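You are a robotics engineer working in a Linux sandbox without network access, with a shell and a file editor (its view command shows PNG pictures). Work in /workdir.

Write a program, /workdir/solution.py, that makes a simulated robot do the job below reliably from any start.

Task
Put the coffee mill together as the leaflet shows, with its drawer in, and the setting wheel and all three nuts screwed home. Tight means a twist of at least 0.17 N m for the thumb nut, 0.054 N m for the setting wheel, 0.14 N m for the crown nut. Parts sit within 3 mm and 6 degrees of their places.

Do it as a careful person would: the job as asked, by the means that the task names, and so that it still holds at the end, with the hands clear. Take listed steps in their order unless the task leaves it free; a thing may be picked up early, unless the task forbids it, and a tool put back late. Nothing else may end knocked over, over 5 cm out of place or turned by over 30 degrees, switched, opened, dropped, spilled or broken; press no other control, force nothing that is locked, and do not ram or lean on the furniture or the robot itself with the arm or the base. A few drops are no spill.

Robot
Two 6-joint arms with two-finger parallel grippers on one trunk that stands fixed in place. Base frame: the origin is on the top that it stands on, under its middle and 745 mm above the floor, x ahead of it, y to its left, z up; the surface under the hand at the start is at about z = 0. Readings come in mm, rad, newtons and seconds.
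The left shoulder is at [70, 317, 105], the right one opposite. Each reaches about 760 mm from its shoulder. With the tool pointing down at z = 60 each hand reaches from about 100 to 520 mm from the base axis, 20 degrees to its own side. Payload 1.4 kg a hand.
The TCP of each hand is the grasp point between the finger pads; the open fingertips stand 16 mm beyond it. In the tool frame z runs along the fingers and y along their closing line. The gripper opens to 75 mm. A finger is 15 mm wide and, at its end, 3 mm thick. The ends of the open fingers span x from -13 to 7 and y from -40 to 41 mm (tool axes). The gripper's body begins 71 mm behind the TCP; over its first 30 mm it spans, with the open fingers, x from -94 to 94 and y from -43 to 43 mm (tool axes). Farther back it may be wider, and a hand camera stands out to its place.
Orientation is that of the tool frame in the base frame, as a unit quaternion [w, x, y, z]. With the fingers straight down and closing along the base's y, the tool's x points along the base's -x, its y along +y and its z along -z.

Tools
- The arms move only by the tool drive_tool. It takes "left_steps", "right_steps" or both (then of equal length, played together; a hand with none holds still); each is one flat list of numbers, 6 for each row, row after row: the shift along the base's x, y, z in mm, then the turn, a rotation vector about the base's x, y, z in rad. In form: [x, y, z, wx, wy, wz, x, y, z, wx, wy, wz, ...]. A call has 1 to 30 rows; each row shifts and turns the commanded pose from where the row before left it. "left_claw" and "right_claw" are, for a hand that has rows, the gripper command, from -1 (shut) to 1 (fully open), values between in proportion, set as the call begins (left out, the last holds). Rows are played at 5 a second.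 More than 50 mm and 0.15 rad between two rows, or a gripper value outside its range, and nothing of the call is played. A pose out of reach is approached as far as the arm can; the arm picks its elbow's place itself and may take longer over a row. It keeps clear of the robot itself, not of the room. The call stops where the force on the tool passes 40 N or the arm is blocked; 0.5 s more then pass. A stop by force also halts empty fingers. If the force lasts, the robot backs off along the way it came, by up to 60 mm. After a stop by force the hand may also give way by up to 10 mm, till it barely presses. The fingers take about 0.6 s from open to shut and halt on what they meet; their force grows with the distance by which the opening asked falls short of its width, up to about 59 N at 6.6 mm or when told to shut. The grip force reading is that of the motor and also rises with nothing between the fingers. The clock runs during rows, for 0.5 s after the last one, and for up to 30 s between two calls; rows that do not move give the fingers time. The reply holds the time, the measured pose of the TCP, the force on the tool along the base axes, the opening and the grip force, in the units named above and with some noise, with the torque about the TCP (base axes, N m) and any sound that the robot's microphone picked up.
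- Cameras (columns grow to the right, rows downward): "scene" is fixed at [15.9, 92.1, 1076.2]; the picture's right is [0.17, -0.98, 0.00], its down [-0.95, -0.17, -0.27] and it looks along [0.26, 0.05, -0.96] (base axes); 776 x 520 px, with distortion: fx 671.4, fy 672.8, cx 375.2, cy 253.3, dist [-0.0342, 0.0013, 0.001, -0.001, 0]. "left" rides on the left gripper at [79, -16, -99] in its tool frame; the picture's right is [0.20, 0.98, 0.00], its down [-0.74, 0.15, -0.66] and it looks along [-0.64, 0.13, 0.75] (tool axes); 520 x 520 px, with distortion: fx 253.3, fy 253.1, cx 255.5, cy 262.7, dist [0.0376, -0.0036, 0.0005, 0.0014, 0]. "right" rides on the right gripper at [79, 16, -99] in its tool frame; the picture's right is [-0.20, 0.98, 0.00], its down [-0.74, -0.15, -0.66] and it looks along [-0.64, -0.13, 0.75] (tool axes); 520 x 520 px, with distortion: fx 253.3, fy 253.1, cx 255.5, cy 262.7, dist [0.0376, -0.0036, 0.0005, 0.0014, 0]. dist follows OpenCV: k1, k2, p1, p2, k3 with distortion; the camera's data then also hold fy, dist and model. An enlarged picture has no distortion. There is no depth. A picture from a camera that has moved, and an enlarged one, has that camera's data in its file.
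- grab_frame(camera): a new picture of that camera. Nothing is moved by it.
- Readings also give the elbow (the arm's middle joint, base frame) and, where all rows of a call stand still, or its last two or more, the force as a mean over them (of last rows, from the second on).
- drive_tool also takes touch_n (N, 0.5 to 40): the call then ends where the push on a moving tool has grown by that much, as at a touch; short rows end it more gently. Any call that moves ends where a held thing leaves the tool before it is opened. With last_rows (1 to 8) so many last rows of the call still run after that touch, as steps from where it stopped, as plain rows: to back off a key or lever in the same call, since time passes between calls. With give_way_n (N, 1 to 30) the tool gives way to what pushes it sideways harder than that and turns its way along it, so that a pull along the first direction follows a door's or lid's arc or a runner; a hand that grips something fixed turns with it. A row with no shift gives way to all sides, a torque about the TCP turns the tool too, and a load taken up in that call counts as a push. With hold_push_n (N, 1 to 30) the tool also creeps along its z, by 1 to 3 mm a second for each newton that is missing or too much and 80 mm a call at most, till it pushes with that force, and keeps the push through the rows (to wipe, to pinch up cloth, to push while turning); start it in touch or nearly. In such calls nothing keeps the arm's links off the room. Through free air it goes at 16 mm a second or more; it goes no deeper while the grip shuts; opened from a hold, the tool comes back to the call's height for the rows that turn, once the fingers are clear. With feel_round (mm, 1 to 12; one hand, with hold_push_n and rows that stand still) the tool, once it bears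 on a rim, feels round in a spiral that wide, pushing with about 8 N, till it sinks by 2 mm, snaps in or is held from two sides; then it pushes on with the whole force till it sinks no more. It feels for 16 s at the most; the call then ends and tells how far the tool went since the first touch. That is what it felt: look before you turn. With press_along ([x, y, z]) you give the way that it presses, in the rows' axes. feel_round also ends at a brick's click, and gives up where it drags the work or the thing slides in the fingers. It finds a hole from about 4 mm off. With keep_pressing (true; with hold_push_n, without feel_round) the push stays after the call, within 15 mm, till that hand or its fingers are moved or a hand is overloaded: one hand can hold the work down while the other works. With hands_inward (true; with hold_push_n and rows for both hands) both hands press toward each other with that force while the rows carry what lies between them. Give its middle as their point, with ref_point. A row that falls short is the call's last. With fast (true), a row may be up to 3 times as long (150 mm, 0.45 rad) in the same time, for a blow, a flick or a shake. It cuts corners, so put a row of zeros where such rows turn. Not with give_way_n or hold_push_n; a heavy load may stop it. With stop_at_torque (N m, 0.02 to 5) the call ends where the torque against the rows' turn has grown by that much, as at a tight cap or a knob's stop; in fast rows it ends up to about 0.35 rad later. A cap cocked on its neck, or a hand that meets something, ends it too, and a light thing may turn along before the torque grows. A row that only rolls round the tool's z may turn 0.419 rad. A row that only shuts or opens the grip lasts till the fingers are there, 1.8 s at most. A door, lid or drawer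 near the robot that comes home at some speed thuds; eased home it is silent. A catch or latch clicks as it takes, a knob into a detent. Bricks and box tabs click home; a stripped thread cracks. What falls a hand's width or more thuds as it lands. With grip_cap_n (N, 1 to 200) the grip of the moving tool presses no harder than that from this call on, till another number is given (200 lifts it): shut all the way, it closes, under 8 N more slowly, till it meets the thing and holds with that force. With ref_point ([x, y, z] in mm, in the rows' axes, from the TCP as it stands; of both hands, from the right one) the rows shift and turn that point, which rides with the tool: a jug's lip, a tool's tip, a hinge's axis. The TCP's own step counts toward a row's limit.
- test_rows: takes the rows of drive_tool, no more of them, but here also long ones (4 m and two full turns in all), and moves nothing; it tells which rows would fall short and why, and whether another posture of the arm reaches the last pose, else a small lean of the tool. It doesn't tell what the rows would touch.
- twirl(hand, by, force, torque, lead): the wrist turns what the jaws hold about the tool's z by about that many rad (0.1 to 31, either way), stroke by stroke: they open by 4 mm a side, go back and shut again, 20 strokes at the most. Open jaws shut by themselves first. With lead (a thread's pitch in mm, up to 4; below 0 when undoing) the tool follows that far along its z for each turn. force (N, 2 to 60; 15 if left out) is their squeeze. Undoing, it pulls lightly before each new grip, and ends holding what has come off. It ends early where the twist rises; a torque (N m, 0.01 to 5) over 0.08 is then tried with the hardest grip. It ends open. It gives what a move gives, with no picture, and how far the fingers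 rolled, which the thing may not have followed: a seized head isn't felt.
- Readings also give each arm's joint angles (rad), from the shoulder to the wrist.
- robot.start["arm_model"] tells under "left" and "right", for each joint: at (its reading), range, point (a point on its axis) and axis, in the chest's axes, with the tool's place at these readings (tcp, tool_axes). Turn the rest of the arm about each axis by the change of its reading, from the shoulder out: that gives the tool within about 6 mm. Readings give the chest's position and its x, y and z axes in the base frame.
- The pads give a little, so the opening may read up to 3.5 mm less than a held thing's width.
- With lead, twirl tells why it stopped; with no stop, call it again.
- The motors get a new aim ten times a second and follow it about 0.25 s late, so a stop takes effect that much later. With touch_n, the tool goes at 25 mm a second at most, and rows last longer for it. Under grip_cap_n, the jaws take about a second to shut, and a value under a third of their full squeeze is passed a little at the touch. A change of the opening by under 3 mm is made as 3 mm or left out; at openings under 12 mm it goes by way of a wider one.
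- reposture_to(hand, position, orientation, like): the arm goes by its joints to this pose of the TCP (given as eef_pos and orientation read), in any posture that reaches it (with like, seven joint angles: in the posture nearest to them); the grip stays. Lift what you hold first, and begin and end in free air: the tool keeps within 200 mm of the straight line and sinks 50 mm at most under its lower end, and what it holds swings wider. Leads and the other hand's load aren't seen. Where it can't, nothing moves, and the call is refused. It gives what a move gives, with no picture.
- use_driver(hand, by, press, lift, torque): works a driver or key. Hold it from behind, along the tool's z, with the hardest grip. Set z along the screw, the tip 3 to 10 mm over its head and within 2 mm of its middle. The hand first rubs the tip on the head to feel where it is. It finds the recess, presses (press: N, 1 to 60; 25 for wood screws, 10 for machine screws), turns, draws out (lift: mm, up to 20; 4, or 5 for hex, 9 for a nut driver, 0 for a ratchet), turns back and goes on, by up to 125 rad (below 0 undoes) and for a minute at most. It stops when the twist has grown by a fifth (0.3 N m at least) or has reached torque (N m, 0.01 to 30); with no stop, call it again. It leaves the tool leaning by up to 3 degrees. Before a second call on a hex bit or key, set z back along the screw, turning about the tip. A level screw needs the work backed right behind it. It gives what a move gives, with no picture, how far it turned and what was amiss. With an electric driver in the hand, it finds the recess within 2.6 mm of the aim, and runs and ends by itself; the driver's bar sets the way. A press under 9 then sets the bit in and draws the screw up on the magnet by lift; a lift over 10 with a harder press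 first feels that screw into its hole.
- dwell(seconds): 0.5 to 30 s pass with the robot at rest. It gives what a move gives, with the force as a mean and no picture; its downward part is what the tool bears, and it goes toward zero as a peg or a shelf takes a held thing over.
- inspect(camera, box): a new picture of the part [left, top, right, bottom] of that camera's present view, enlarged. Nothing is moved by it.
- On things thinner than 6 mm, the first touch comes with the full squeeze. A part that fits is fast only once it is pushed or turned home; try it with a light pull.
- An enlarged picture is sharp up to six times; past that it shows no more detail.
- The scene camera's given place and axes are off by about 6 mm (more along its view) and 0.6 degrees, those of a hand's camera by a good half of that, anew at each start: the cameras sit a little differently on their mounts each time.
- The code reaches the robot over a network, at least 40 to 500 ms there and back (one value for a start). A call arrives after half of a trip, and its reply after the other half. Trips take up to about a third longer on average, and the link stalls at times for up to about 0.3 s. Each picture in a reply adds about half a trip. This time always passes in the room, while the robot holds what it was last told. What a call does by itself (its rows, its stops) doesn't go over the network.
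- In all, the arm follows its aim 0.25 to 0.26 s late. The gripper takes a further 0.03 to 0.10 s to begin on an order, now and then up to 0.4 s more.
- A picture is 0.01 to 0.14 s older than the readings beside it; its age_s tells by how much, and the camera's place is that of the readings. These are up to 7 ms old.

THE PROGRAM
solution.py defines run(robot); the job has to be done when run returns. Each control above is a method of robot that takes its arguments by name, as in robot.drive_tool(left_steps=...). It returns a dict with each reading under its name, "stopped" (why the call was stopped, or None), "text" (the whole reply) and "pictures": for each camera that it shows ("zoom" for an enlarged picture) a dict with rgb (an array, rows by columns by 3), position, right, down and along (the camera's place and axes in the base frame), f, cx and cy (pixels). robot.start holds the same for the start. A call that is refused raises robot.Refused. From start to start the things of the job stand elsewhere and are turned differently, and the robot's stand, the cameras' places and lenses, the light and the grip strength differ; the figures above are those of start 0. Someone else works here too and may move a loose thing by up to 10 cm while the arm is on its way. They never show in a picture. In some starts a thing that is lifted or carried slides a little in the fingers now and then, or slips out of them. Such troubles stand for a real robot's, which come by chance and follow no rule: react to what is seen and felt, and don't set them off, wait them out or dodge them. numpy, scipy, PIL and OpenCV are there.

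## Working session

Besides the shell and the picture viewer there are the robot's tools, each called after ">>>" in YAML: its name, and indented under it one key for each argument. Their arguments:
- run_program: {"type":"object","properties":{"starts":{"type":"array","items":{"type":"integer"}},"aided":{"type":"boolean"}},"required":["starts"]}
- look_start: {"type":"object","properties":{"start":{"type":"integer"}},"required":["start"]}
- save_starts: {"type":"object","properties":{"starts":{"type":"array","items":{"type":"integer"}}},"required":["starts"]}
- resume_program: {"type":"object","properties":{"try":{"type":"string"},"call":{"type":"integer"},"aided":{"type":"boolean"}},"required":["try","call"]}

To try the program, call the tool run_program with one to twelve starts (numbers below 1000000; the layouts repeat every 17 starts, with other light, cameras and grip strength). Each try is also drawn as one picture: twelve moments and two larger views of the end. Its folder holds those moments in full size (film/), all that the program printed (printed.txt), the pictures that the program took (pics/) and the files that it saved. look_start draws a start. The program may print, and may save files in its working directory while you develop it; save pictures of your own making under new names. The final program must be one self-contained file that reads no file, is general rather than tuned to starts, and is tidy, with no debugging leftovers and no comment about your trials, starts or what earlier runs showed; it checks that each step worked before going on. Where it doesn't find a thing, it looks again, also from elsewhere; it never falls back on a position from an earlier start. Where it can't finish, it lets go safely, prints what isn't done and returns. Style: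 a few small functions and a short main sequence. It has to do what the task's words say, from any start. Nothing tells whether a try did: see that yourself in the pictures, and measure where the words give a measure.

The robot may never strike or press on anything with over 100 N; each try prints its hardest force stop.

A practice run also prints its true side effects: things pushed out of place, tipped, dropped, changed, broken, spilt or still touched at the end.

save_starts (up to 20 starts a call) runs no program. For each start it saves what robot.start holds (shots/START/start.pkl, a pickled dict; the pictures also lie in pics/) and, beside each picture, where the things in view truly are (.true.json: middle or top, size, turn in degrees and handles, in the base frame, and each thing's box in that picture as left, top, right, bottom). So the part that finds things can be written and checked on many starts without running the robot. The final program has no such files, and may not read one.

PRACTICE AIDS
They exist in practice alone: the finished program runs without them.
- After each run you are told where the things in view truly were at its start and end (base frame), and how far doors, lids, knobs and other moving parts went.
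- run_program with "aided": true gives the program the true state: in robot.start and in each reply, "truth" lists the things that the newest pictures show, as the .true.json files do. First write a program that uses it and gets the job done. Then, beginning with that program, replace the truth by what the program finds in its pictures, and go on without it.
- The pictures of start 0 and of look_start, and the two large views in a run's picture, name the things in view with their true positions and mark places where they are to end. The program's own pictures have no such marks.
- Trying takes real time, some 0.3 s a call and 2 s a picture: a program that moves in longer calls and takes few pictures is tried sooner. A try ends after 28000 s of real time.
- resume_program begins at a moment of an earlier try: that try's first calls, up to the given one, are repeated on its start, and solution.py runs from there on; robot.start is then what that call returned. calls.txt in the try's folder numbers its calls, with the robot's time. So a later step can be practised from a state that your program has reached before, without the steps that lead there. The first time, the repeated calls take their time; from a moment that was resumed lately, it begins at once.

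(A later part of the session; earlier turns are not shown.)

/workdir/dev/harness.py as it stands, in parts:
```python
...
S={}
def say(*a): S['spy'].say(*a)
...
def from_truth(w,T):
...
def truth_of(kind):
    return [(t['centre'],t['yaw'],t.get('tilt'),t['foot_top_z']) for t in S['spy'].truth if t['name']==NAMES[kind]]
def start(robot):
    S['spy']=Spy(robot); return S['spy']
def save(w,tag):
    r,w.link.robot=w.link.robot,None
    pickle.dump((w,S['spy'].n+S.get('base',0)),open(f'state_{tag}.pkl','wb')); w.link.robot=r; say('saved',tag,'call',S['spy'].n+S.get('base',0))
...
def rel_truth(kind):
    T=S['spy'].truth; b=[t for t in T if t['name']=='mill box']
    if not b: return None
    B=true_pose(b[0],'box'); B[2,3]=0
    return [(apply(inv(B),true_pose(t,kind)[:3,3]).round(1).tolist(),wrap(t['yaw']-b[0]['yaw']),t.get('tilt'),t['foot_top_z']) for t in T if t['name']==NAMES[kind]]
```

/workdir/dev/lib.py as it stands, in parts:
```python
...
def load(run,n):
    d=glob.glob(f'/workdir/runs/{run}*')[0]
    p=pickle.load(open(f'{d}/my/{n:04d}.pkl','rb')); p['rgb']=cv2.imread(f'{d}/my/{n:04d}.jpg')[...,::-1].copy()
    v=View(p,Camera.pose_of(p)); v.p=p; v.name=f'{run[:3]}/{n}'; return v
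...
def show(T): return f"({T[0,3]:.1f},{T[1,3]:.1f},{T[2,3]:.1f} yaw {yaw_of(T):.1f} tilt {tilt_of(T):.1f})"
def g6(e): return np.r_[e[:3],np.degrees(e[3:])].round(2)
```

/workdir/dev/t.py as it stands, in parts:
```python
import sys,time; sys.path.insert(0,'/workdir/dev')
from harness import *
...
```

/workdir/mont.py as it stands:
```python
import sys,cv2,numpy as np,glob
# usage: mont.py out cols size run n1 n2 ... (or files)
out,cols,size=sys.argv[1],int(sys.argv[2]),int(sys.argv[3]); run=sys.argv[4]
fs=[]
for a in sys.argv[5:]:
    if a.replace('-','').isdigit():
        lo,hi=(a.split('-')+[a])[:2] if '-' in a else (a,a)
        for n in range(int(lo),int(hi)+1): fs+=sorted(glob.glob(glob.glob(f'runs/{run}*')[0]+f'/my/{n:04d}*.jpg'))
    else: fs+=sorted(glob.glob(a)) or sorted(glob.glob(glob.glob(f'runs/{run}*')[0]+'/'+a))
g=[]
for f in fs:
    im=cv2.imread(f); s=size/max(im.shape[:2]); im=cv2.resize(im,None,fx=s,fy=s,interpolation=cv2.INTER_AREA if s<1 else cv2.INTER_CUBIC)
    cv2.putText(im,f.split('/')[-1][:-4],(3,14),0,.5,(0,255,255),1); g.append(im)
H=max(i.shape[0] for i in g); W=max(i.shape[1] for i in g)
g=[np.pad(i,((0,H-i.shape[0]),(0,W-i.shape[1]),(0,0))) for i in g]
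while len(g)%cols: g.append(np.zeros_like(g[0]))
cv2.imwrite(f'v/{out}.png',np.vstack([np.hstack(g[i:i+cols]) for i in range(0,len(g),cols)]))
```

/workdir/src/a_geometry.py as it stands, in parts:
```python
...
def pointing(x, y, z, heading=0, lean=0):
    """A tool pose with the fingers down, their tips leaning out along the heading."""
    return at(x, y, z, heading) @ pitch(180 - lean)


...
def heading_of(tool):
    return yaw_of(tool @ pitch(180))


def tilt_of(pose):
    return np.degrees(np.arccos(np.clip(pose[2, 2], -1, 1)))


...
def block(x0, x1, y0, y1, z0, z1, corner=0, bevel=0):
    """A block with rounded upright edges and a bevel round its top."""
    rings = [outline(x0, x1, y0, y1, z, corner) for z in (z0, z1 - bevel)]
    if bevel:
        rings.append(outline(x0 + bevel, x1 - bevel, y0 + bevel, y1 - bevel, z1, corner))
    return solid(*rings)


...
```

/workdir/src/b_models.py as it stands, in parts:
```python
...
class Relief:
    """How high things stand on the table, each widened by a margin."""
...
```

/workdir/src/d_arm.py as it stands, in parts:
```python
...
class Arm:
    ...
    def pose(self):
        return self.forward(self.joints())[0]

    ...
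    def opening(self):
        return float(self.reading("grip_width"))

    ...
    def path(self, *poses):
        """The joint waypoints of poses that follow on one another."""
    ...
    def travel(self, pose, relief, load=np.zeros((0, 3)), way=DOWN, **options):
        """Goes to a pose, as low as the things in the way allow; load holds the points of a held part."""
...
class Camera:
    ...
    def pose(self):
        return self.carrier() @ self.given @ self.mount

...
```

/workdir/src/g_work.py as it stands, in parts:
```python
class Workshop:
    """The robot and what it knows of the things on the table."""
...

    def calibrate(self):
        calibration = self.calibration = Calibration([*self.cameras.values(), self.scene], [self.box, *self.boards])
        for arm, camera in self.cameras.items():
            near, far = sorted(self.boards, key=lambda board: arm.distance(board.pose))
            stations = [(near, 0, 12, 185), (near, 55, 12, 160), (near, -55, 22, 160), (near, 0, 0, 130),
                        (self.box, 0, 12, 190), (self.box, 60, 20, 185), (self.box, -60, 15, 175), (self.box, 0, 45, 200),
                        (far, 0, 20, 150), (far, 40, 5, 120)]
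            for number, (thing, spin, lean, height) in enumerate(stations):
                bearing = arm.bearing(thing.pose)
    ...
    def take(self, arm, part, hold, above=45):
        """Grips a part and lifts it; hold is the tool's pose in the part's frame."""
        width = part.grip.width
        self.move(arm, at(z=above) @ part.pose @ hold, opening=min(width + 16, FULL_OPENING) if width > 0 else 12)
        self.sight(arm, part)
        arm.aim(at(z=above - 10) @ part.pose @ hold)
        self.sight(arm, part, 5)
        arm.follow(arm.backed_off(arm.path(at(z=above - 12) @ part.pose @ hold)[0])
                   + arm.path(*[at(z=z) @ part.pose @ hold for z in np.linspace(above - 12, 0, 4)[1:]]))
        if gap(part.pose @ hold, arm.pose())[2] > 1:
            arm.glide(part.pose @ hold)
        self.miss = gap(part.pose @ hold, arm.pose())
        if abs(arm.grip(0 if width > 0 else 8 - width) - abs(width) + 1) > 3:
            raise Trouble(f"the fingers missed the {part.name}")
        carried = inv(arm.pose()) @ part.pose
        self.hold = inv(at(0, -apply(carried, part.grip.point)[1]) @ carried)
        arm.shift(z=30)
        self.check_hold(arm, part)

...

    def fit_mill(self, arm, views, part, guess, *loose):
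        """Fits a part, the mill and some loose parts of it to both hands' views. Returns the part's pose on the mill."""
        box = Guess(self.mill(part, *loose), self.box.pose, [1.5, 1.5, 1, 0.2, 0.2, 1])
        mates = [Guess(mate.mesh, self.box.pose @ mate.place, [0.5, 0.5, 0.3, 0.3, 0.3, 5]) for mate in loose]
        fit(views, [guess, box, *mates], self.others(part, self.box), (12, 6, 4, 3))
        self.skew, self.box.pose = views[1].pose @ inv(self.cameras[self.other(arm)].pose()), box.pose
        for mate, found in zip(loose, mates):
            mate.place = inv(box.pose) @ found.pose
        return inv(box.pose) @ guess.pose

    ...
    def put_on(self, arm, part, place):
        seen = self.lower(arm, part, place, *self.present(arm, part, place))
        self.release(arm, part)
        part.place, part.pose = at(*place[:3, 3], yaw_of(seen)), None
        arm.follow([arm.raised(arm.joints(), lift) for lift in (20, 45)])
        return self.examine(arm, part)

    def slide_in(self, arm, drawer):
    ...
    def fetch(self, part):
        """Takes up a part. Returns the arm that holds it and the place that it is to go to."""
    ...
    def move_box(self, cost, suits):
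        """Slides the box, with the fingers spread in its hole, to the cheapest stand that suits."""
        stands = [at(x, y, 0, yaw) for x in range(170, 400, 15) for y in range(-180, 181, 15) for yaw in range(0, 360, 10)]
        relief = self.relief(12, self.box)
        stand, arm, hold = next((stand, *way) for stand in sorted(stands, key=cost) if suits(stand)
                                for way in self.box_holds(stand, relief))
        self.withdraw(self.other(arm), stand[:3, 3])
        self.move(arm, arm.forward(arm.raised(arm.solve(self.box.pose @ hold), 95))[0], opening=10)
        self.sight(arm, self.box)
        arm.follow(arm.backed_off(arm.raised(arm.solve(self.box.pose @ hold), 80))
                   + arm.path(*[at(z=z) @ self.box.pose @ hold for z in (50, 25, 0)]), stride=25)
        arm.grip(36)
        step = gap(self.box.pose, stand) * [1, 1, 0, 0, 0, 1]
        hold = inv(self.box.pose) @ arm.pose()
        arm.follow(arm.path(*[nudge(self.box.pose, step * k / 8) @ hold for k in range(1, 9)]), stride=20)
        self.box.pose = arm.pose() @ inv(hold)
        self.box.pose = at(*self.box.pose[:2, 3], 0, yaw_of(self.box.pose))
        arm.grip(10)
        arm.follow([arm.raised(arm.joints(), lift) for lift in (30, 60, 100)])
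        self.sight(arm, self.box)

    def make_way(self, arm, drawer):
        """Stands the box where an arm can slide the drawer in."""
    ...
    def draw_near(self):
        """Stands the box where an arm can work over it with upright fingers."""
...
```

```bash
cd /workdir; cat > dev/t2.py <<'E'
import json,glob
for n in range(17):
    T=json.load(open(glob.glob(f'shots/{n}/pics/*scene.true.json')[0])); T=T if isinstance(T,list) else T['things']
    known='mill box,grounds drawer,burr seat,burr ring,burr spindle,bean hopper,brass pillar,bearing bridge,thumb nut,thrust washer,setting wheel,mill crank,crown nut,crank board,burr board'.split(',')
    print(n,[(t['name'],t.get('centre'),t.get('size'),t.get('yaw')) for t in T if t['name'] not in known])
E
python3 dev/t2.py; python3 mont.py a 4 480 021 shots/{1,3,5,10,11,13,14,16}/pics/*scene.png
```

```text
0 []
1 []
2 []
3 []
4 []
5 []
6 []
7 []
8 []
9 []
10 []
11 [('yellow t-shirt', [554.0, 278.0, 32.0], None, None)]
12 []
13 []
14 []
15 []
16 []
```

View /workdir/v/a.png

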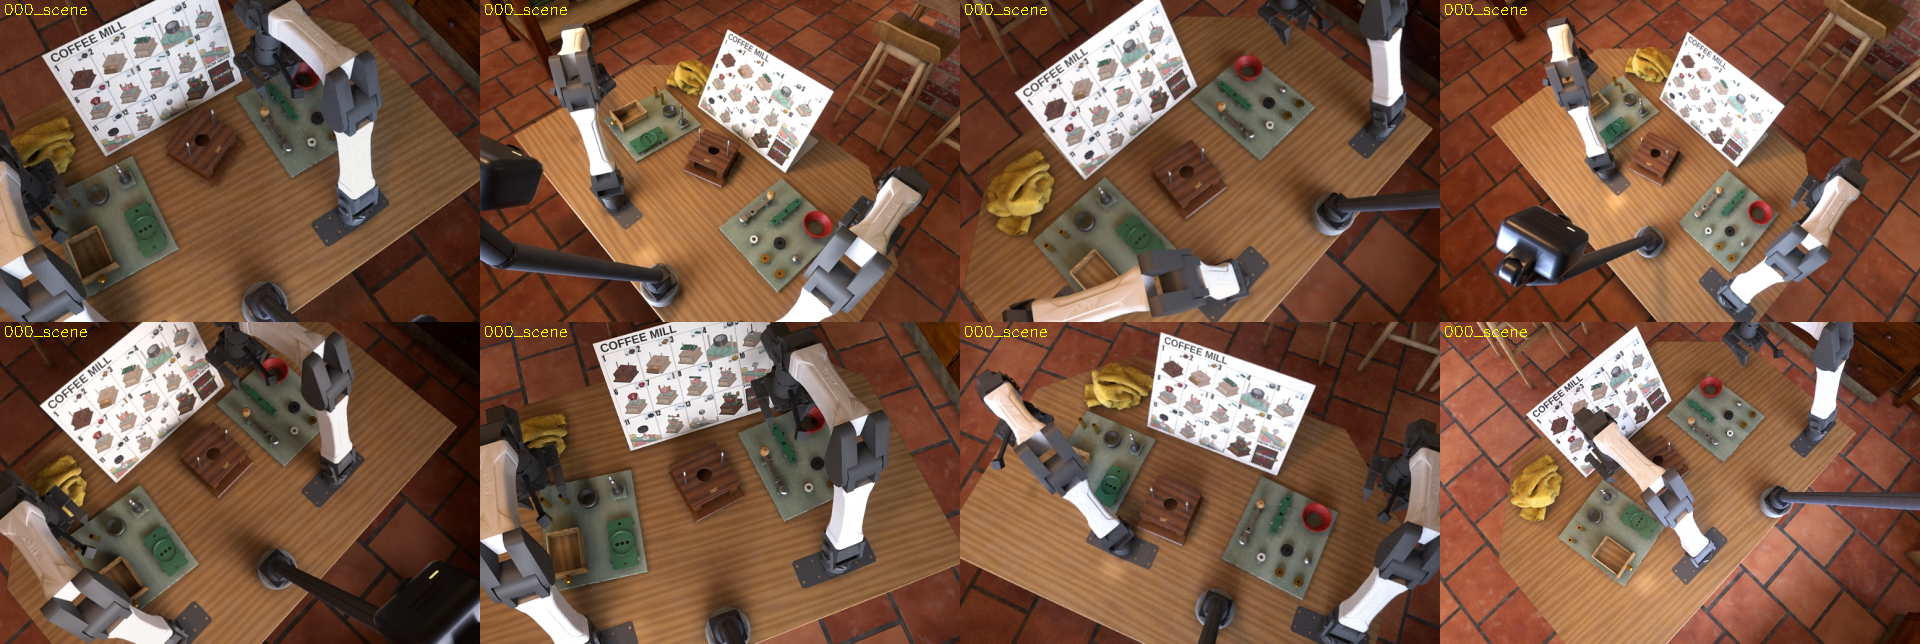

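```bash
cd /workdir; sed -i 's/for x in range(170, 400, 15) for y in range(-180, 181, 15)/for x in range(170, 340, 15) for y in range(-180, 181, 15)/' src/g_work.py
cat >> dev/harness.py <<'E'
def begin(robot):
    spy=start(robot); w=Workshop(spy)
    from_truth(w,spy.truth) if len(spy.truth)>=16 else None
    for a in w.arms:
        side=np.sign(a.foot[1]); a.travel(pointing(*(a.foot + [20, side * 250]), 170, side * 85, 20),Relief([TRUNK,block(200,500,-600,700,0,120)],20),opening=75)
    spy.grab_frame(camera='scene'); from_truth(w,spy.truth); old=[b.pose.copy() for b in w.boards]
    w.calibrate()
    for p in w.parts:
        i=p.kind not in ('drawer','seat','ring','spindle','pillar'); p.pose=w.boards[i].pose@inv(old[i])@p.pose
    for a,c in w.cameras.items(): say(a.side,np.degrees(a.offsets),g6(gap(at(*a.foot),a.base)),g6(gap(np.eye(4),c.mount)))
    say(w.calibration.misses,[show(l.pose) for l in w.calibration.landmarks])
    return w
E
cat > solution.py <<'E'
import sys; sys.path.insert(0,'/workdir/dev')
from harness import *
def run(robot):
    S['quiet']=('fit_mill','sight','check_hold','calibrate')
    w=begin(robot); L,R=w.arms; save(w,'cal')
    w.make_way(L,w.parts[0]); say(show(w.box.pose),truth_of('box'))
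    say('drawer',g6(w.slide_in(L,w.parts[0])),rel_truth('drawer')); save(w,'drawer')
    w.draw_near(); say(show(w.box.pose),truth_of('box')); save(w,'near')
    for p in w.parts[1:8]:
        say('==',p.name)
        arm,place=w.fetch(p); say(arm.side,'miss',g6(w.miss),arm.opening(),round(heading_of(w.hold)),round(180-tilt_of(w.hold)))
        r=w.put_on(arm,p,place); say('put',r if r is None else g6(r),rel_truth(p.kind),show(w.box.pose),truth_of('box'))
        save(w,p.name.replace(' ','_'))
    p=w.parts[8]; arm,place=w.fetch(p); save(w,'nutheld')
E
```

```text
(no output)
```

>>> run_program:
  starts: [9,13]
  aided: true

```text
start 9: the program crashed; ended at 729 s after 604 calls; force stops 0; side effects: cm spindle is still touched; picture: runs/022_start9/film.png
truly, at the start (base frame, mm): mill box middle [298.0, 214.0, 69.0], turned -80.0 degrees; grounds drawer middle [275.0, 508.0, 29.0], turned -87.0 degrees; burr seat middle [288.0, 375.0, 21.0], turned 3.0 degrees; burr ring middle [417.0, 449.0, 18.0], turned -87.0 degrees; burr spindle middle [426.0, 374.0, 64.0], turned -87.0 degrees; bean hopper middle [424.0, -169.0, 24.0], turned -89.0 degrees; brass pillar middle [417.0, 551.0, 33.0], turned -87.0 degrees; brass pillar middle [419.0, 506.0, 33.0], turned -87.0 degrees; bearing bridge middle [392.0, -79.0, 19.0], turned 1.0 degrees; thrust washer middle [257.0, -81.0, 18.0], turned -89.0 degrees; mill crank middle [330.0, -17.0, 34.0], turned 1.0 degrees; thumb nut middle [243.0, -142.0, 14.0], turned -89.0 degrees; thumb nut middle [244.0, -197.0, 14.0], turned -89.0 degrees; setting wheel middle [308.0, -136.0, 13.0], turned -89.0 degrees; crown nut middle [309.0, -196.0, 17.0], turned -89.0 degrees; crank board middle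 [343.0, -105.0, 8.0], turned -89.0 degrees
truly, at the end (base frame, mm): mill box middle [198.0, 134.0, 69.0], turned -100.0 degrees; grounds drawer middle [184.0, 136.0, 31.0], turned -100.0 degrees; burr seat middle [208.0, 133.0, 67.0], turned -100.0 degrees; burr ring middle [208.0, 133.0, 79.0], turned 155.0 degrees; burr spindle middle [205.0, 133.0, 118.0], turned -101.0 degrees; bean hopper middle [424.0, -169.0, 24.0], turned -89.0 degrees; brass pillar middle [417.0, 551.0, 33.0], turned -87.0 degrees; brass pillar middle [419.0, 506.0, 33.0], turned -87.0 degrees; bearing bridge middle [392.0, -79.0, 19.0], turned 1.0 degrees; thrust washer middle [257.0, -81.0, 18.0], turned -89.0 degrees; mill crank middle [330.0, -17.0, 34.0], turned 1.0 degrees; setting wheel middle [308.0, -136.0, 13.0], turned -89.0 degrees; crown nut middle [309.0, -196.0, 17.0], turned -89.0 degrees; crank board middle [343.0, -105.0, 8.0], turned -89.0 degrees; burr board middle [342.0, 450.0, 11.0], turned -87.0 degrees; leaflet middle [604.0, 189.0, 133.0], turned -90.0 degrees
Traceback (most recent call last):
  File "solution.py", line 12, in run
    r=w.put_on(arm,p,place); say('put',r if r is None else g6(r),rel_truth(p.kind),show(w.box.pose),truth_of('box'))
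  File "/workdir/src/g_work.py", line 260, in put_on
    seen = self.lower(arm, part, place, *self.present(arm, part, place))
  File "/workdir/src/g_work.py", line 241, in lower
    raise Trouble(f"the {part.name} doesn't go down")
lib.Trouble: the spindle doesn't go down

start 13: the program crashed; ended at 143 s after 54 calls; force stops 0; side effects: none; picture: runs/022_start13/film.png
truly, at the start (base frame, mm): mill box middle [350.0, -71.0, 69.0], turned -81.0 degrees; grounds drawer middle [282.0, 305.0, 29.0], turned -97.0 degrees; burr seat middle [271.0, 171.0, 21.0], turned -7.0 degrees; burr ring middle [412.0, 222.0, 18.0], turned -97.0 degrees; burr spindle middle [407.0, 146.0, 64.0], turned -97.0 degrees; bean hopper middle [424.0, -389.0, 24.0], turned -85.0 degrees; brass pillar middle [430.0, 323.0, 33.0], turned -97.0 degrees; brass pillar middle [424.0, 277.0, 33.0], turned -97.0 degrees; bearing bridge middle [386.0, -302.0, 19.0], turned 5.0 degrees; thrust washer middle [252.0, -313.0, 18.0], turned -85.0 degrees; mill crank middle [320.0, -244.0, 34.0], turned 5.0 degrees; thumb nut middle [242.0, -374.0, 14.0], turned -85.0 degrees; setting wheel middle [306.0, -364.0, 13.0], turned -85.0 degrees; crown nut middle [311.0, -424.0, 17.0], turned -85.0 degrees; crank board middle [339.0, -331.0, 8.0], turned -85.0 degrees; burr board middle [338.0, 235.0, 11.0], turned -97.0 degrees
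truly, at the end (base frame, mm): mill box middle [350.0, -71.0, 69.0], turned -81.0 degrees; grounds drawer middle [282.0, 305.0, 29.0], turned -97.0 degrees; burr seat middle [271.0, 171.0, 21.0], turned -7.0 degrees; burr ring middle [412.0, 222.0, 18.0], turned -97.0 degrees; burr spindle middle [407.0, 146.0, 64.0], turned -97.0 degrees; bean hopper middle [424.0, -389.0, 24.0], turned -85.0 degrees; brass pillar middle [430.0, 323.0, 33.0], turned -97.0 degrees; brass pillar middle [424.0, 277.0, 33.0], turned -97.0 degrees; bearing bridge middle [386.0, -302.0, 19.0], turned 5.0 degrees; mill crank middle [320.0, -244.0, 34.0], turned 5.0 degrees; thumb nut middle [246.0, -429.0, 14.0], turned -85.0 degrees; leaflet middle [603.0, -124.0, 133.0], turned -91.0 degrees; crank board middle [339.0, -331.0, 8.0], turned -85.0 degrees; burr board middle [338.0, 235.0, 11.0], turned -97.0 degrees
Traceback (most recent call last):
  File "solution.py", line 6, in run
    w.make_way(L,w.parts[0]); say(show(w.box.pose),truth_of('box'))
    ~~~~~~~~~~^^^^^^^^^^^^^^
  File "/workdir/src/g_work.py", line 372, in make_way
    self.move_box(cost, lambda stand: relief.depth(apply(stand, outline)) < -2 and arm.reaches(*[stand @ end for end in ends]))
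    ~~~~~~~~~~~~~^^^^^^^^^^^^^^^^^^^^^^^^^^^^^^^^^^^^^^^^^^^^^^^^^^^^^^^^^^^^^^^^^^^^^^^^^^^^^^^^^^^^^^^^^^^^^^^^^^^^^^^^^^^^^^
  File "/workdir/src/g_work.py", line 349, in move_box
    + arm.path(*[at(z=z) @ self.box.pose @ hold for z in (50, 25, 0)]), stride=25)
      ~~~~~~~~^^^^^^^^^^^^^^^^^^^^^^^^^^^^^^^^^^^^^^^^^^^^^^^^^^^^^^^^
  File "/workdir/src/d_arm.py", line 132, in path
    raise Trouble(f"the {self.side} hand doesn't reach")
lib.Trouble: the right hand doesn't reach
```

```bash
cd /workdir; cut -c1-200 runs/022_start9/out.txt; head -40 runs/022_start9/fits.txt | cut -c1-160; cut -c1-200 runs/022_start13/out.txt
```

```text
[52 t=150] left [ 0.19  1.07 -0.45 -0.87  0.94 -4.6 ] [-0.5  -3.77 -1.5  -0.03 -1.33 -0.  ] [ 5.19 -0.87 -5.43 -0.01 -0.31  0.39]
[52 t=150] right [-0.03  1.03  0.56 -0.41  1.91 -1.47] [ 0.5   3.77  3.01 -0.07 -1.16 -0.  ] [-5.03  1.91 -2.38  0.13  0.67 -0.31]
[52 t=150] [5.52 0.99 7.58 1.53 2.06 0.71 1.08 2.14 2.77 6.57 1.44 2.28 5.34 0.97 4.82 1.43 2.11 1.74 0.82 1.47 1.42 2.07 1.77 1.68] ['(310.0,216.9,0.0 yaw -80.7 tilt 0.0)', '(345.7,451.9,0.0 yaw -87.
[52 t=150] saved cal call 52
[60 t=172] (331.6,155.4,-0.8 yaw -80.0 tilt 0.0) [([320.0, 153.0, 69.0], -80.0, 0, [0.0, 138.0])]
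[75 t=207]     seen (-2.08,-171.96,18.9) yaw -0.3 tilt 1.1
[78 t=210]     seen (-2.03,-173.10,12.0) yaw -0.2 tilt 0.3
[81 t=213]     seen (0.76,-171.76,12.9) yaw 0.2 tilt 0.1
[84 t=216]     seen (-0.56,-171.95,12.4) yaw 0.2 tilt 0.1
[87 t=219]     seen (0.56,-171.80,13.9) yaw -0.2 tilt 0.2
[90 t=222]     seen (-0.97,-171.88,12.2) yaw -0.1 tilt 0.2
[93 t=224]     seen (-0.41,-170.62,12.8) yaw -0.1 tilt 0.1
[96 t=227]     seen (-0.17,-151.41,13.4) yaw 0.1 tilt 0.5
[99 t=230]     seen (-0.63,-112.33,12.4) yaw -0.2 tilt 0.8
[102 t=234]     seen (-0.65,-73.85,11.0) yaw -0.5 tilt 0.6
[105 t=237]     seen (0.59,-59.76,10.5) yaw -0.1 tilt 0.6
[109 t=241] drawer [ 0.56 -0.35  0.4  -1.2  -0.12 -0.01] [([0.5, -60.5, 10.8], 0.0, 0, [10.0, 51.0])]
[109 t=241] saved drawer call 109
[118 t=267] (208.2,134.0,-1.1 yaw -100.2 tilt 0.0) [([198.0, 134.0, 69.0], -100.0, 0, [0.0, 138.0])]
[118 t=267] saved near call 118
[118 t=267] == burr seat
[126 t=281] left miss [-0.63 -1.21 -2.11 -0.11  0.1  -0.  ] 61.4 0 10
[131 t=293]     seen (-2.08,2.60,153.7) yaw 0.0 tilt 0.8
[134 t=297]     seen (1.25,-1.83,140.2) yaw -0.3 tilt 0.3
[137 t=300]     seen (-0.93,2.03,141.9) yaw 0.1 tilt 0.3
[140 t=302]     seen (-0.64,0.54,141.8) yaw 0.1 tilt 0.1
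[143 t=305]     seen (-0.00,-1.15,140.1) yaw -0.1 tilt 0.2
[146 t=308]     seen (0.62,-0.39,141.5) yaw -0.0 tilt 0.2
[149 t=311]     seen (-0.56,-0.01,140.3) yaw 0.1 tilt 0.0
[152 t=313]     seen (-0.54,-0.20,133.4) yaw 0.2 tilt 0.1
[155 t=316]     seen (-0.62,0.71,116.6) yaw -0.1 tilt 2.7
[158 t=320]     seen (-0.68,-0.01,91.9) yaw -0.0 tilt 0.5
[161 t=323]     seen (-0.81,-0.45,70.6) yaw -0.0 tilt 1.4
[164 t=327]     seen (-0.32,-0.86,67.2) yaw -0.1 tilt 0.7
[167 t=330]     seen (0.53,-0.36,66.8) yaw 0.2 tilt 0.4
[170 t=333]     seen (0.54,-0.40,66.6) yaw 0.1 tilt 0.4
[173 t=335]     seen (0.21,-0.40,65.8) yaw 0.0 tilt 0.3
[176 t=338]     seen (0.04,-0.35,66.0) yaw -0.1 tilt 0.3
[179 t=340]     seen (0.17,-0.28,65.9) yaw -0.1 tilt 0.3
[182 t=343]     seen (0.20,-0.12,65.8) yaw -0.0 tilt 0.1
[185 t=345]     seen (-0.19,0.20,65.8) yaw 0.1 tilt 0.1
[188 t=348]     seen (-0.18,0.25,65.7) yaw 0.0 tilt 0.1
[191 t=350]     seen (-0.26,0.32,65.9) yaw 0.1 tilt 0.1
[194 t=352]     seen (-0.17,0.32,65.7) yaw 0.0 tilt 0.1
[197 t=355]     seen (-0.22,0.31,65.8) yaw 0.0 tilt 0.2
[200 t=357]     seen (-0.23,0.30,65.9) yaw 0.1 tilt 0.1
[203 t=360]     seen (-0.32,0.21,66.0) yaw 0.1 tilt 0.0
[206 t=362]     seen (-0.26,0.26,66.0) yaw 0.2 tilt 0.0
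[209 t=365]     seen (0.29,-0.32,65.9) yaw 0.2 tilt 0.1
[212 t=367]     seen (0.21,-0.22,66.0) yaw -0.1 tilt 0.1
[215 t=369]     seen (0.17,-0.24,66.1) yaw -0.1 tilt 0.1
[218 t=372]     seen (0.28,-0.21,65.8) yaw -0.2 tilt 0.1
[221 t=374]     seen (0.24,-0.18,65.9) yaw -0.1 tilt 0.1
[224 t=376]     seen (0.18,-0.22,66.0) yaw -0.1 tilt 0.1
[227 t=379]     seen (0.20,-0.22,66.0) yaw -0.1 tilt 0.1
[230 t=381]     seen (0.30,-0.19,65.8) yaw -0.1 tilt 0.1
[233 t=384]     seen (0.37,-0.21,65.9) yaw 0.1 tilt 0.0
[236 t=386]     seen (0.39,-0.19,65.8) yaw 0.1 tilt 0.1
[239 t=389]     seen (0.30,-0.16,65.9) yaw 0.0 tilt 0.1
[242 t=391]     seen (0.25,-0.19,66.1) yaw 0.0 tilt 0.1
[245 t=394]     seen (0.22,-0.08,66.0) yaw 0.1 tilt 0.1
[248 t=396]     seen (0.22,-0.08,66.0) yaw 0.0 tilt 0.1
[251 t=399]     seen (0.14,0.01,66.0) yaw 0.1 tilt 0.1
[254 t=401]     seen (0.12,0.03,66.0) yaw 0.1 tilt 0.1
[257 t=404]     seen (0.14,0.05,65.9) yaw 0.1 tilt 0.1
[260 t=406]     seen (0.12,0.26,65.9) yaw -0.1 tilt 0.1
[263 t=409]     seen (0.12,0.29,65.7) yaw -0.1 tilt 0.1
[266 t=411]     seen (0.08,0.27,65.8) yaw -0.1 tilt 0.1
[269 t=414]     seen (0.14,0.30,65.7) yaw -0.1 tilt 0.1
[272 t=416]     seen (0.10,0.28,66.0) yaw -0.1 tilt 0.2
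[275 t=419]     seen (0.18,0.31,65.7) yaw -0.1 tilt 0.2
[278 t=421]     seen (0.09,0.25,65.9) yaw -0.1 tilt 0.3
[281 t=424]     seen (0.06,0.30,66.0) yaw -0.1 tilt 0.3
[284 t=426]     seen (0.08,0.29,65.9) yaw -0.1 tilt 0.4
[287 t=429]     seen (0.03,0.24,66.1) yaw -0.1 tilt 0.4
[290 t=431]     seen (-0.73,0.14,65.9) yaw 0.3 tilt 0.2
[293 t=434]     seen (-0.70,0.11,65.8) yaw 0.2 tilt 0.1
[296 t=436]     seen (-0.24,-0.32,65.7) yaw 0.2 tilt 0.1
[299 t=439]     seen (-0.33,-0.34,65.8) yaw 0.2 tilt 0.1
[302 t=441]     seen (-0.33,-0.34,65.9) yaw 0.2 tilt 0.1
[305 t=444]     seen (-0.13,-0.50,65.9) yaw 0.1 tilt 0.2
[308 t=446]     seen (-0.10,-0.48,66.0) yaw 0.1 tilt 0.1
[311 t=449]     seen (-0.36,-0.43,66.1) yaw -0.4 tilt 0.4
[314 t=451]     seen (-0.36,-0.36,66.0) yaw -0.4 tilt 0.5
[317 t=454]     seen (-0.13,0.08,65.9) yaw -0.3 tilt 0.4
[320 t=456]     seen (-0.10,0.09,65.9) yaw -0.2 tilt 0.4
[323 t=458]     seen (-0.12,0.09,66.0) yaw -0.2 tilt 0.3
[326 t=461]     seen (-0.14,0.13,66.0) yaw -0.1 tilt 0.3
[329 t=463]     seen (0.03,0.17,65.8) yaw 0.1 tilt 0.1
[332 t=466]     seen (0.07,0.26,65.8) yaw 0.1 tilt 0.1
[335 t=468]     seen (0.02,0.22,65.9) yaw 0.1 tilt 0.3
[338 t=471]     seen (-0.02,0.17,66.0) yaw 0.2 tilt 0.4
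[341 t=473]     seen (0.10,0.22,65.7) yaw 0.1 tilt 0.3
[344 t=476]     seen (0.07,0.23,65.8) yaw 0.2 tilt 0.3
[347 t=478]     seen (0.07,0.24,65.8) yaw 0.2 tilt 0.3
[350 t=481]     seen (-0.03,0.27,65.7) yaw -0.1 tilt 0.2
[353 t=483]     seen (-0.07,0.25,65.9) yaw -0.1 tilt 0.3
[356 t=486]     seen (0.07,0.35,65.6) yaw -0.1 tilt 0.2
[359 t=488]     seen (-0.03,0.30,65.8) yaw -0.1 tilt 0.2
[362 t=491]     seen (0.07,0.36,65.6) yaw -0.1 tilt 0.3
[365 t=493]     seen (-0.01,0.29,65.9) yaw -0.0 tilt 0.1
[368 t=496]     seen (0.06,0.34,65.9) yaw -0.0 tilt 0.2
[371 t=498]     seen (0.12,0.34,65.8) yaw -0.0 tilt 0.3
[374 t=500]     seen (0.09,0.30,65.9) yaw -0.0 tilt 0.3
[377 t=503]     seen (0.25,-0.38,65.9) yaw 0.5 tilt 0.1
[380 t=505]     seen (0.10,-0.40,65.9) yaw 0.2 tilt 0.2
[383 t=508]     seen (0.06,-0.40,66.0) yaw 0.2 tilt 0.1
[386 t=510]     seen (0.08,-0.38,66.0) yaw 0.3 tilt 0.2
[389 t=513]     seen (0.08,-0.39,66.0) yaw 0.2 tilt 0.2
[392 t=515]     seen (0.05,-0.40,66.0) yaw 0.2 tilt 0.2
[395 t=518]     seen (0.10,-0.39,65.9) yaw 0.2 tilt 0.1
[398 t=520]     seen (0.08,-0.39,66.0) yaw 0.2 tilt 0.1
[401 t=522]     seen (0.03,-0.43,66.1) yaw 0.1 tilt 0.2
[404 t=525]     seen (-0.38,-0.35,66.0) yaw -0.7 tilt 0.3
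[407 t=527]     seen (-0.40,-0.31,65.9) yaw -0.7 tilt 0.3
[410 t=530]     seen (-0.19,-0.23,65.9) yaw -0.3 tilt 0.3
[413 t=532]     seen (-0.21,-0.27,65.9) yaw -0.4 tilt 0.3
[416 t=534]     seen (-0.09,-0.31,66.0) yaw -0.2 tilt 0.3
[419 t=537]     seen (-0.07,-0.25,65.9) yaw -0.2 tilt 0.3
[422 t=539]     seen (0.10,-0.24,66.0) yaw 0.2 tilt 0.2
[425 t=542]     seen (0.10,-0.24,66.0) yaw 0.2 tilt 0.1
[428 t=544]     seen (0.13,-0.22,65.9) yaw 0.2 tilt 0.2
[431 t=547]     seen (0.15,-0.22,65.8) yaw 0.2 tilt 0.1
[434 t=549]     seen (0.25,-0.19,65.7) yaw 0.2 tilt 0.2
[437 t=552]     seen (0.13,-0.18,65.9) yaw 0.1 tilt 0.3
[440 t=554]     seen (0.10,-0.07,66.0) yaw -0.1 tilt 0.3
[443 t=557]     seen (0.04,0.04,66.0) yaw 0.0 tilt 0.2
[446 t=559]     seen (0.10,0.04,65.9) yaw -0.1 tilt 0.2
[449 t=561]     seen (-0.16,0.19,65.8) yaw 0.1 tilt 0.2
[452 t=564]     seen (-0.25,0.27,65.8) yaw 0.1 tilt 0.2
[455 t=566]     seen (-0.16,0.31,65.6) yaw -0.0 tilt 0.1
[458 t=569]     seen (-0.16,0.33,65.6) yaw 0.0 tilt 0.1
[461 t=571]     seen (-0.14,0.36,65.7) yaw 0.0 tilt 0.1
[464 t=574]     seen (-0.05,0.36,65.6) yaw -0.1 tilt 0.2
[467 t=576]     seen (-0.10,0.33,65.8) yaw -0.1 tilt 0.2
[470 t=579]     seen (-0.12,0.35,65.9) yaw -0.0 tilt 0.1
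[473 t=581]     seen (-0.22,0.32,66.1) yaw -0.0 tilt 0.2
[476 t=584]     seen (-0.04,0.39,65.6) yaw -0.0 tilt 0.2
[479 t=586]     seen (-0.03,0.38,65.6) yaw -0.0 tilt 0.1
[482 t=589]     seen (-0.10,0.32,65.8) yaw -0.0 tilt 0.2
[485 t=591]     seen (-0.18,0.27,66.1) yaw 0.0 tilt 0.2
[488 t=594]     seen (-0.14,0.29,65.9) yaw 0.0 tilt 0.2
[491 t=596]     seen (-0.18,0.25,66.0) yaw 0.0 tilt 0.3
[494 t=598]     seen (-0.19,0.23,66.0) yaw -0.0 tilt 0.2
[497 t=601]     seen (-0.11,0.27,65.8) yaw 0.0 tilt 0.3
[500 t=604]     seen (-0.17,0.25,66.0) yaw -0.0 tilt 0.2
[503 t=606]     seen (-0.18,0.24,66.0) yaw -0.1 tilt 0.2
[506 t=609]     seen (-0.19,0.23,65.8) yaw -0.0 tilt 0.5
[509 t=611]     seen (0.05,0.27,65.3) yaw -0.1 tilt 0.5
[513 t=615] put [-0.13  0.33  0.55  0.26 -0.36  0.16] [([-0.6, 0.5, 63.0], 0.0, 0, [62.0, 71.0])] (208.4,134.7,-1.0 yaw -100.2 tilt 0.6) [([198.0, 134.0, 69.0], -100.0, 0, [0.0, 138.0])]
[513 t=615] saved burr_seat call 513
[513 t=615] == burr ring
[522 t=632] left miss [ 0.27 -0.03  0.14  0.02  0.14  0.09] 49.8 105 12
[526 t=640]     seen (-4.64,1.26,90.7) yaw -105.2 tilt 1.3 [-0.13  0.33 62.55]
[529 t=643]     seen (0.97,-0.89,78.4) yaw -105.2 tilt 1.2 [ 0.49  0.73 62.39]
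[532 t=646]     seen (0.51,1.54,75.1) yaw -105.0 tilt 0.3 [ 0.26  0.66 62.4 ]
[535 t=649]     seen (1.67,1.74,74.9) yaw -104.9 tilt 0.3 [ 0.11  0.68 62.33]
[538 t=652]     seen (0.22,0.89,75.6) yaw -104.5 tilt 0.0 [ 0.21  0.68 62.36]
[541 t=655]     seen (0.12,0.94,73.5) yaw -104.8 tilt 0.0 [ 0.16  0.66 62.41]
[544 t=657]     seen (0.57,0.84,69.5) yaw -104.8 tilt 0.1 [ 0.07  0.92 62.57]
[547 t=660]     seen (0.59,0.85,69.4) yaw -105.1 tilt 0.1 [-0.01  0.91 62.59]
[551 t=664] put [  -0.26    0.65    2.21    0.04   -0.21 -105.24] [([-0.6, 0.5, 69.0], -105.0, 0, [69.0, 89.0])] (208.5,133.5,-2.1 yaw -100.1 tilt 0.2) [([198.0, 134.0, 69.0], -100.0, 0, [0.0, 138.0])
[551 t=664] saved burr_ring call 551
[551 t=664] == spindle
[560 t=679] left miss [-0.33 -0.29  1.62  0.19 -0.31 -0.07] 9.0 90 16
[565 t=688]     seen (-0.60,-0.98,101.8) yaw -1.1 tilt 3.1 [-0.01  0.91 62.59]
[568 t=691]     seen (-0.70,1.41,84.3) yaw -2.2 tilt 0.2 [-0.41  0.48 62.66]
[571 t=694]     seen (1.15,1.20,82.2) yaw -1.2 tilt 0.4 [-0.39  0.19 63.09]
[574 t=697]     seen (0.66,1.30,80.9) yaw -1.4 tilt 1.9 [-0.41  0.15 63.12]
[577 t=700]     seen (-1.29,0.42,80.9) yaw -0.7 tilt 1.3 [-0.46  0.2  63.01]
[580 t=703]     seen (-0.09,0.01,81.4) yaw -0.9 tilt 0.7 [-0.51  0.21 62.96]
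[583 t=706]     seen (0.12,1.33,82.9) yaw -0.5 tilt 0.4 [-0.57  0.24 62.87]
[586 t=709]     seen (-1.41,-0.37,83.5) yaw -0.3 tilt 0.2 [-0.61  0.25 62.86]
[589 t=712]     seen (-0.63,0.49,82.4) yaw 0.5 tilt 0.4 [-0.68  0.23 62.81]
[592 t=714]     seen (-1.07,-0.26,75.4) yaw 0.0 tilt 0.1 [-0.71  0.22 62.84]
[595 t=716]     seen (-1.10,-0.28,75.4) yaw -0.1 tilt 0.6 [-0.68  0.24 62.81]
[598 t=720]     seen (0.24,1.61,75.5) yaw -0.4 tilt 0.4 [-0.7   0.18 62.88]
[601 t=724]     seen (0.65,-0.06,75.8) yaw 0.5 tilt 0.7 [-0.72  0.27 62.8 ]
[604 t=727]     seen (-0.03,-0.42,75.9) yaw -0.0 tilt 0.3 [-0.72  0.23 62.8 ]
[5]   fit calibrate [5]  - 0.79/277 (276.4,408.7,181.3 yaw 31.6 tilt 168.1)[ 3.1  3.4 -4.4  0.1  0.3  0.6]
[6]   fit calibrate [6]  board 0.90/314 (343.4,446.7,-2.4 yaw -82.9 tilt 1.7)[-1.9 -2.6 -6.2 -1.8  0.1  4.1]
[8]   fit calibrate [8]  - 0.79/386 (336.7,382.4,161.0 yaw 83.4 tilt 167.6)[ 0.  -1.5  2.1  0.3 -0.3  0.1]
[9]   fit calibrate [9]  board 0.79/362 (344.2,458.0,1.5 yaw -83.1 tilt 0.9)[-1.   1.2  0.6  0.6 -0.6 -0. ]
[11]   fit calibrate [11]  board 0.79/308 (348.3,456.6,-0.5 yaw -85.0 tilt 1.7)[-1.  -0.4  1.2 -1.   1.4 -0.4]
[13]   fit calibrate [13]  board 0.87/227 (348.3,455.2,-0.9 yaw -87.9 tilt 0.2)[ 0.2  0.4  0.1  0.1 -0.2  0.1]
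[15]   fit calibrate [15]  box 0.78/675 (310.3,218.2,-1.2 yaw -81.5 tilt 0.8)[ 1.2 -1.9 -3.8 -0.6  0.5 -1.4]
[17]   fit calibrate [17]  box 0.76/624 (312.0,223.5,0.2 yaw -81.3 tilt 0.1)[ 0.5  1.8 -1.2  0.1  0.1  0.1]
[19]   fit calibrate [19]  box 0.72/599 (310.7,219.7,-1.4 yaw -81.2 tilt 0.2)[ 0.9 -1.  -1.4 -0.2  0.1 -0.2]
[21]   fit calibrate [21]  box 0.68/531 (310.0,222.0,-0.8 yaw -80.8 tilt 1.2)[-2.7  0.2  1.1  0.8  1.   0.2]
[23]   fit calibrate [23]  board 0.82/295 (346.0,-102.6,2.2 yaw -89.5 tilt 0.9)[-0.4 -0.2  1.4 -0.8 -0.5 -0.5]
[25]   fit calibrate [25]  board 0.81/350 (345.1,-101.7,1.3 yaw -89.5 tilt 1.0)[-0.2  2.1  1.3 -0.9 -0.4 -0.1]
[30]   fit calibrate [30]  - 0.84/275 (279.1,-143.2,181.4 yaw 29.5 tilt 168.1)[ 1.4  1.2 -3.1 -0.4 -0.2 -1. ]
[31]   fit calibrate [31]  board 0.93/341 (338.3,-96.5,0.5 yaw -90.2 tilt 3.3)[-2.   0.2  2.9  3.   1.4 -0.9]
[33]   fit calibrate [33]  - 0.78/379 (343.4,-179.5,160.7 yaw 96.5 tilt 167.8)[-0.3 -1.1  1.5  0.2  0.2  0. ]
[34]   fit calibrate [34]  board 0.82/341 (340.7,-105.9,0.1 yaw -89.6 tilt 0.5)[-0.4 -0.9 -0.4 -0.3  0.3  0.1]
[36]   fit calibrate [36]  board 0.86/333 (346.7,-103.4,-0.4 yaw -89.4 tilt 0.4)[ 1.  -0.4  0.1  0.1 -0.4 -0.1]
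[38]   fit calibrate [38]  board 0.93/284 (346.0,-103.9,-1.5 yaw -89.2 tilt 0.7)[-0.1 -0.4 -0.7  0.6 -0.  -0.2]
[40]   fit calibrate [40]  box 0.86/670 (310.0,219.2,0.3 yaw -80.5 tilt 0.7)[-1.3  0.1 -0.   0.5  0.6  0. ]
[42]   fit calibrate [42]  box 0.89/617 (309.6,218.5,-0.1 yaw -80.5 tilt 0.3)[-0.2  1.1 -1.4  0.2 -0.1  0. ]
[44]   fit calibrate [44]  box 0.85/598 (311.6,216.7,0.2 yaw -80.9 tilt 0.2)[ 0.2  1.1 -1.2  0.2  0.  -0.2]
[46]   fit calibrate [46]  box 0.88/617 (312.5,219.0,2.0 yaw -80.6 tilt 0.2)[ 1.4  2.1 -1.2  0.1 -0.2  0.1]
[48]   fit calibrate [48]  board 0.75/121 (349.1,457.3,0.2 yaw -87.5 tilt 0.6)[-0.2  5.3 -1.4  0.4 -0.5 -0.1]
[50]   fit calibrate [50]  board 0.84/157 (344.6,450.6,-0.9 yaw -87.2 tilt 0.4)[-1.2 -0.2  1.4  0.1  0.4  0.2]
[54]   fit sight [54]  box 0.87/586 (309.4,216.5,-0.9 yaw -80.7 tilt 0.1)[ 0.2  0.4 -0.9 -0.1 -0.   0. ]
[60]   fit sight [60]  box 0.87/567 (331.6,155.4,-0.8 yaw -80.0 tilt 0.2)[ 0.1  0.  -0.8 -0.2 -0.1  0.2]
[62]   fit sight [62]  drawer 0.75/556 (242.7,510.5,6.9 yaw -87.4 tilt 0.2)[ 2.   0.  -1.9 -0.2  0.1  0. ]
[64]   fit sight [64]  drawer 0.73/615 (242.6,510.6,6.9 yaw -87.2 tilt 0.1)[-0.1  0.2  0.  -0.1  0.1  0.2]
[68]   fit check_hold [68]  drawer 0.82/375 (241.2,507.1,29.0 yaw -87.4 tilt 1.5)[ 0.3  0.4  0.2 -0.   0.5 -0.3]
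[68]   fit check_hold [68]  drawer 0.82/374 (241.2,507.1,29.0 yaw -87.4 tilt 1.4)[ 0.2  0.2  0.  -0.   0.5 -0.3]
[73]   fit sight [73]  box 0.78/767 (330.8,158.2,0.7 yaw -79.7 tilt 0.0)[-0.5 -1.6  1.5  0.  -0.   0.3]
[75]   fit fit_mill [74, 75]  drawer 0.79/658 [-0.2  0.  -0.1  0.   0.3  0. ] box 0.84/592 [-0.2 -0.5  0.1  0.1 -0.1 -0.2] [-0.  0.  0.] [-0.   0.2 -0. ]
[78]   fit fit_mill [77, 78]  drawer 0.77/749 [-0.  -0.   0.  -0.1  0.  -0. ] box 0.82/582 [ 0.2 -0.2 -0.2 -0.1  0.2  0.2] [ 0. -0.  0.] [-0.1  0.1 -0.1]
[81]   fit fit_mill [80, 81]  drawer 0.77/758 [-0.  0. -0. -0.  0. -0.] box 0.82/572 [ 0.   0.1 -0.3 -0.   0.1 -0.1] [ 0. -0. -0.] [-0.   0.1 -0. ]
[84]   fit fit_mill [83, 84]  drawer 0.76/756 [-0.  -0.  -0.   0.   0.1  0. ] box 0.81/581 [-0.2 -0.   0.3 -0.1  0.1  0.1] [ 0. -0. -0.] [-0.  -0.   0.1]
[87]   fit fit_mill [86, 87]  drawer 0.77/762 [ 0.  0. -0. -0. -0. -0.] box 0.82/571 [ 0.2 -0.1 -0.1 -0.1  0.   0. ] [ 0. -0. -0.] [-0.  0.  0.]
[90]   fit fit_mill [89, 90]  drawer 0.76/756 [-0. -0.  0. -0.  0.  0.] box 0.81/578 [-0.  -0.4  0.   0.1  0.   0. ] [-0. -0.  0.] [0. 0. 0.]
[93]   fit fit_mill [92, 93]  drawer 0.77/751 [-0.  -0.  -0.  -0.   0.1 -0. ] box 0.82/573 [-0.8  0.4  0.2  0.1 -0.   0. ] [-0.  0. -0.] [0.1 0.  0. ]
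[96]   fit fit_mill [95, 96]  drawer 0.80/579 [-0.1 -0.1 -0.  -0.1  0.2 -0. ] box 0.84/645 [ 0.4  0.6 -0.5  0.1 -0.  -0.2] [-0. -0.  0.] [ 0.1 -0.  -0.1]
[99]   fit fit_mill [98, 99]  drawer 0.79/466 [-0.4 -0.2  0.  -0.2  0.3 -0.3] box 0.81/849 [-0.3  0.3 -0.2  0.  -0.   0.1] [-0.  0.  0.] [ 0.1 -0.1 -0. ]
[51 t=134] left [-0.21 -0.17 -0.22 -1.76 -0.18  0.59] [ 2.19 -1.11 -2.22  0.21 -0.6   0.  ] [ 1.27  2.67  0.2  -0.03 -0.28  0.29]
[51 t=134] right [ 0.75  1.02 -0.98 -2.83  2.23  1.87] [-2.19  1.11 -2.6   0.06 -1.13  0.  ] [-0.44  0.65 -6.24  0.23  0.8  -0.13]
[51 t=134] [1.77 1.75 8.01 1.24 2.51 1.55 2.44 0.86 2.88 3.06 0.72 1.41 1.83 0.99 8.96 0.96 1.71 1.16 1.75 1.44 1.31 2.36 2.06 1.52] ['(370.1,-70.1,0.0 yaw -80.7 tilt 0.0)', '(347.4,235.1,0.0 yaw -97.
[51 t=134] saved cal call 51
```

```bash
cd /workdir; python3 mont.py a 3 640 022_start9 my/0178.jpg my/0179.jpg my/0512.jpg my/0547.jpg my/0550.jpg my/0551.jpg
```

```text
(no output)
```

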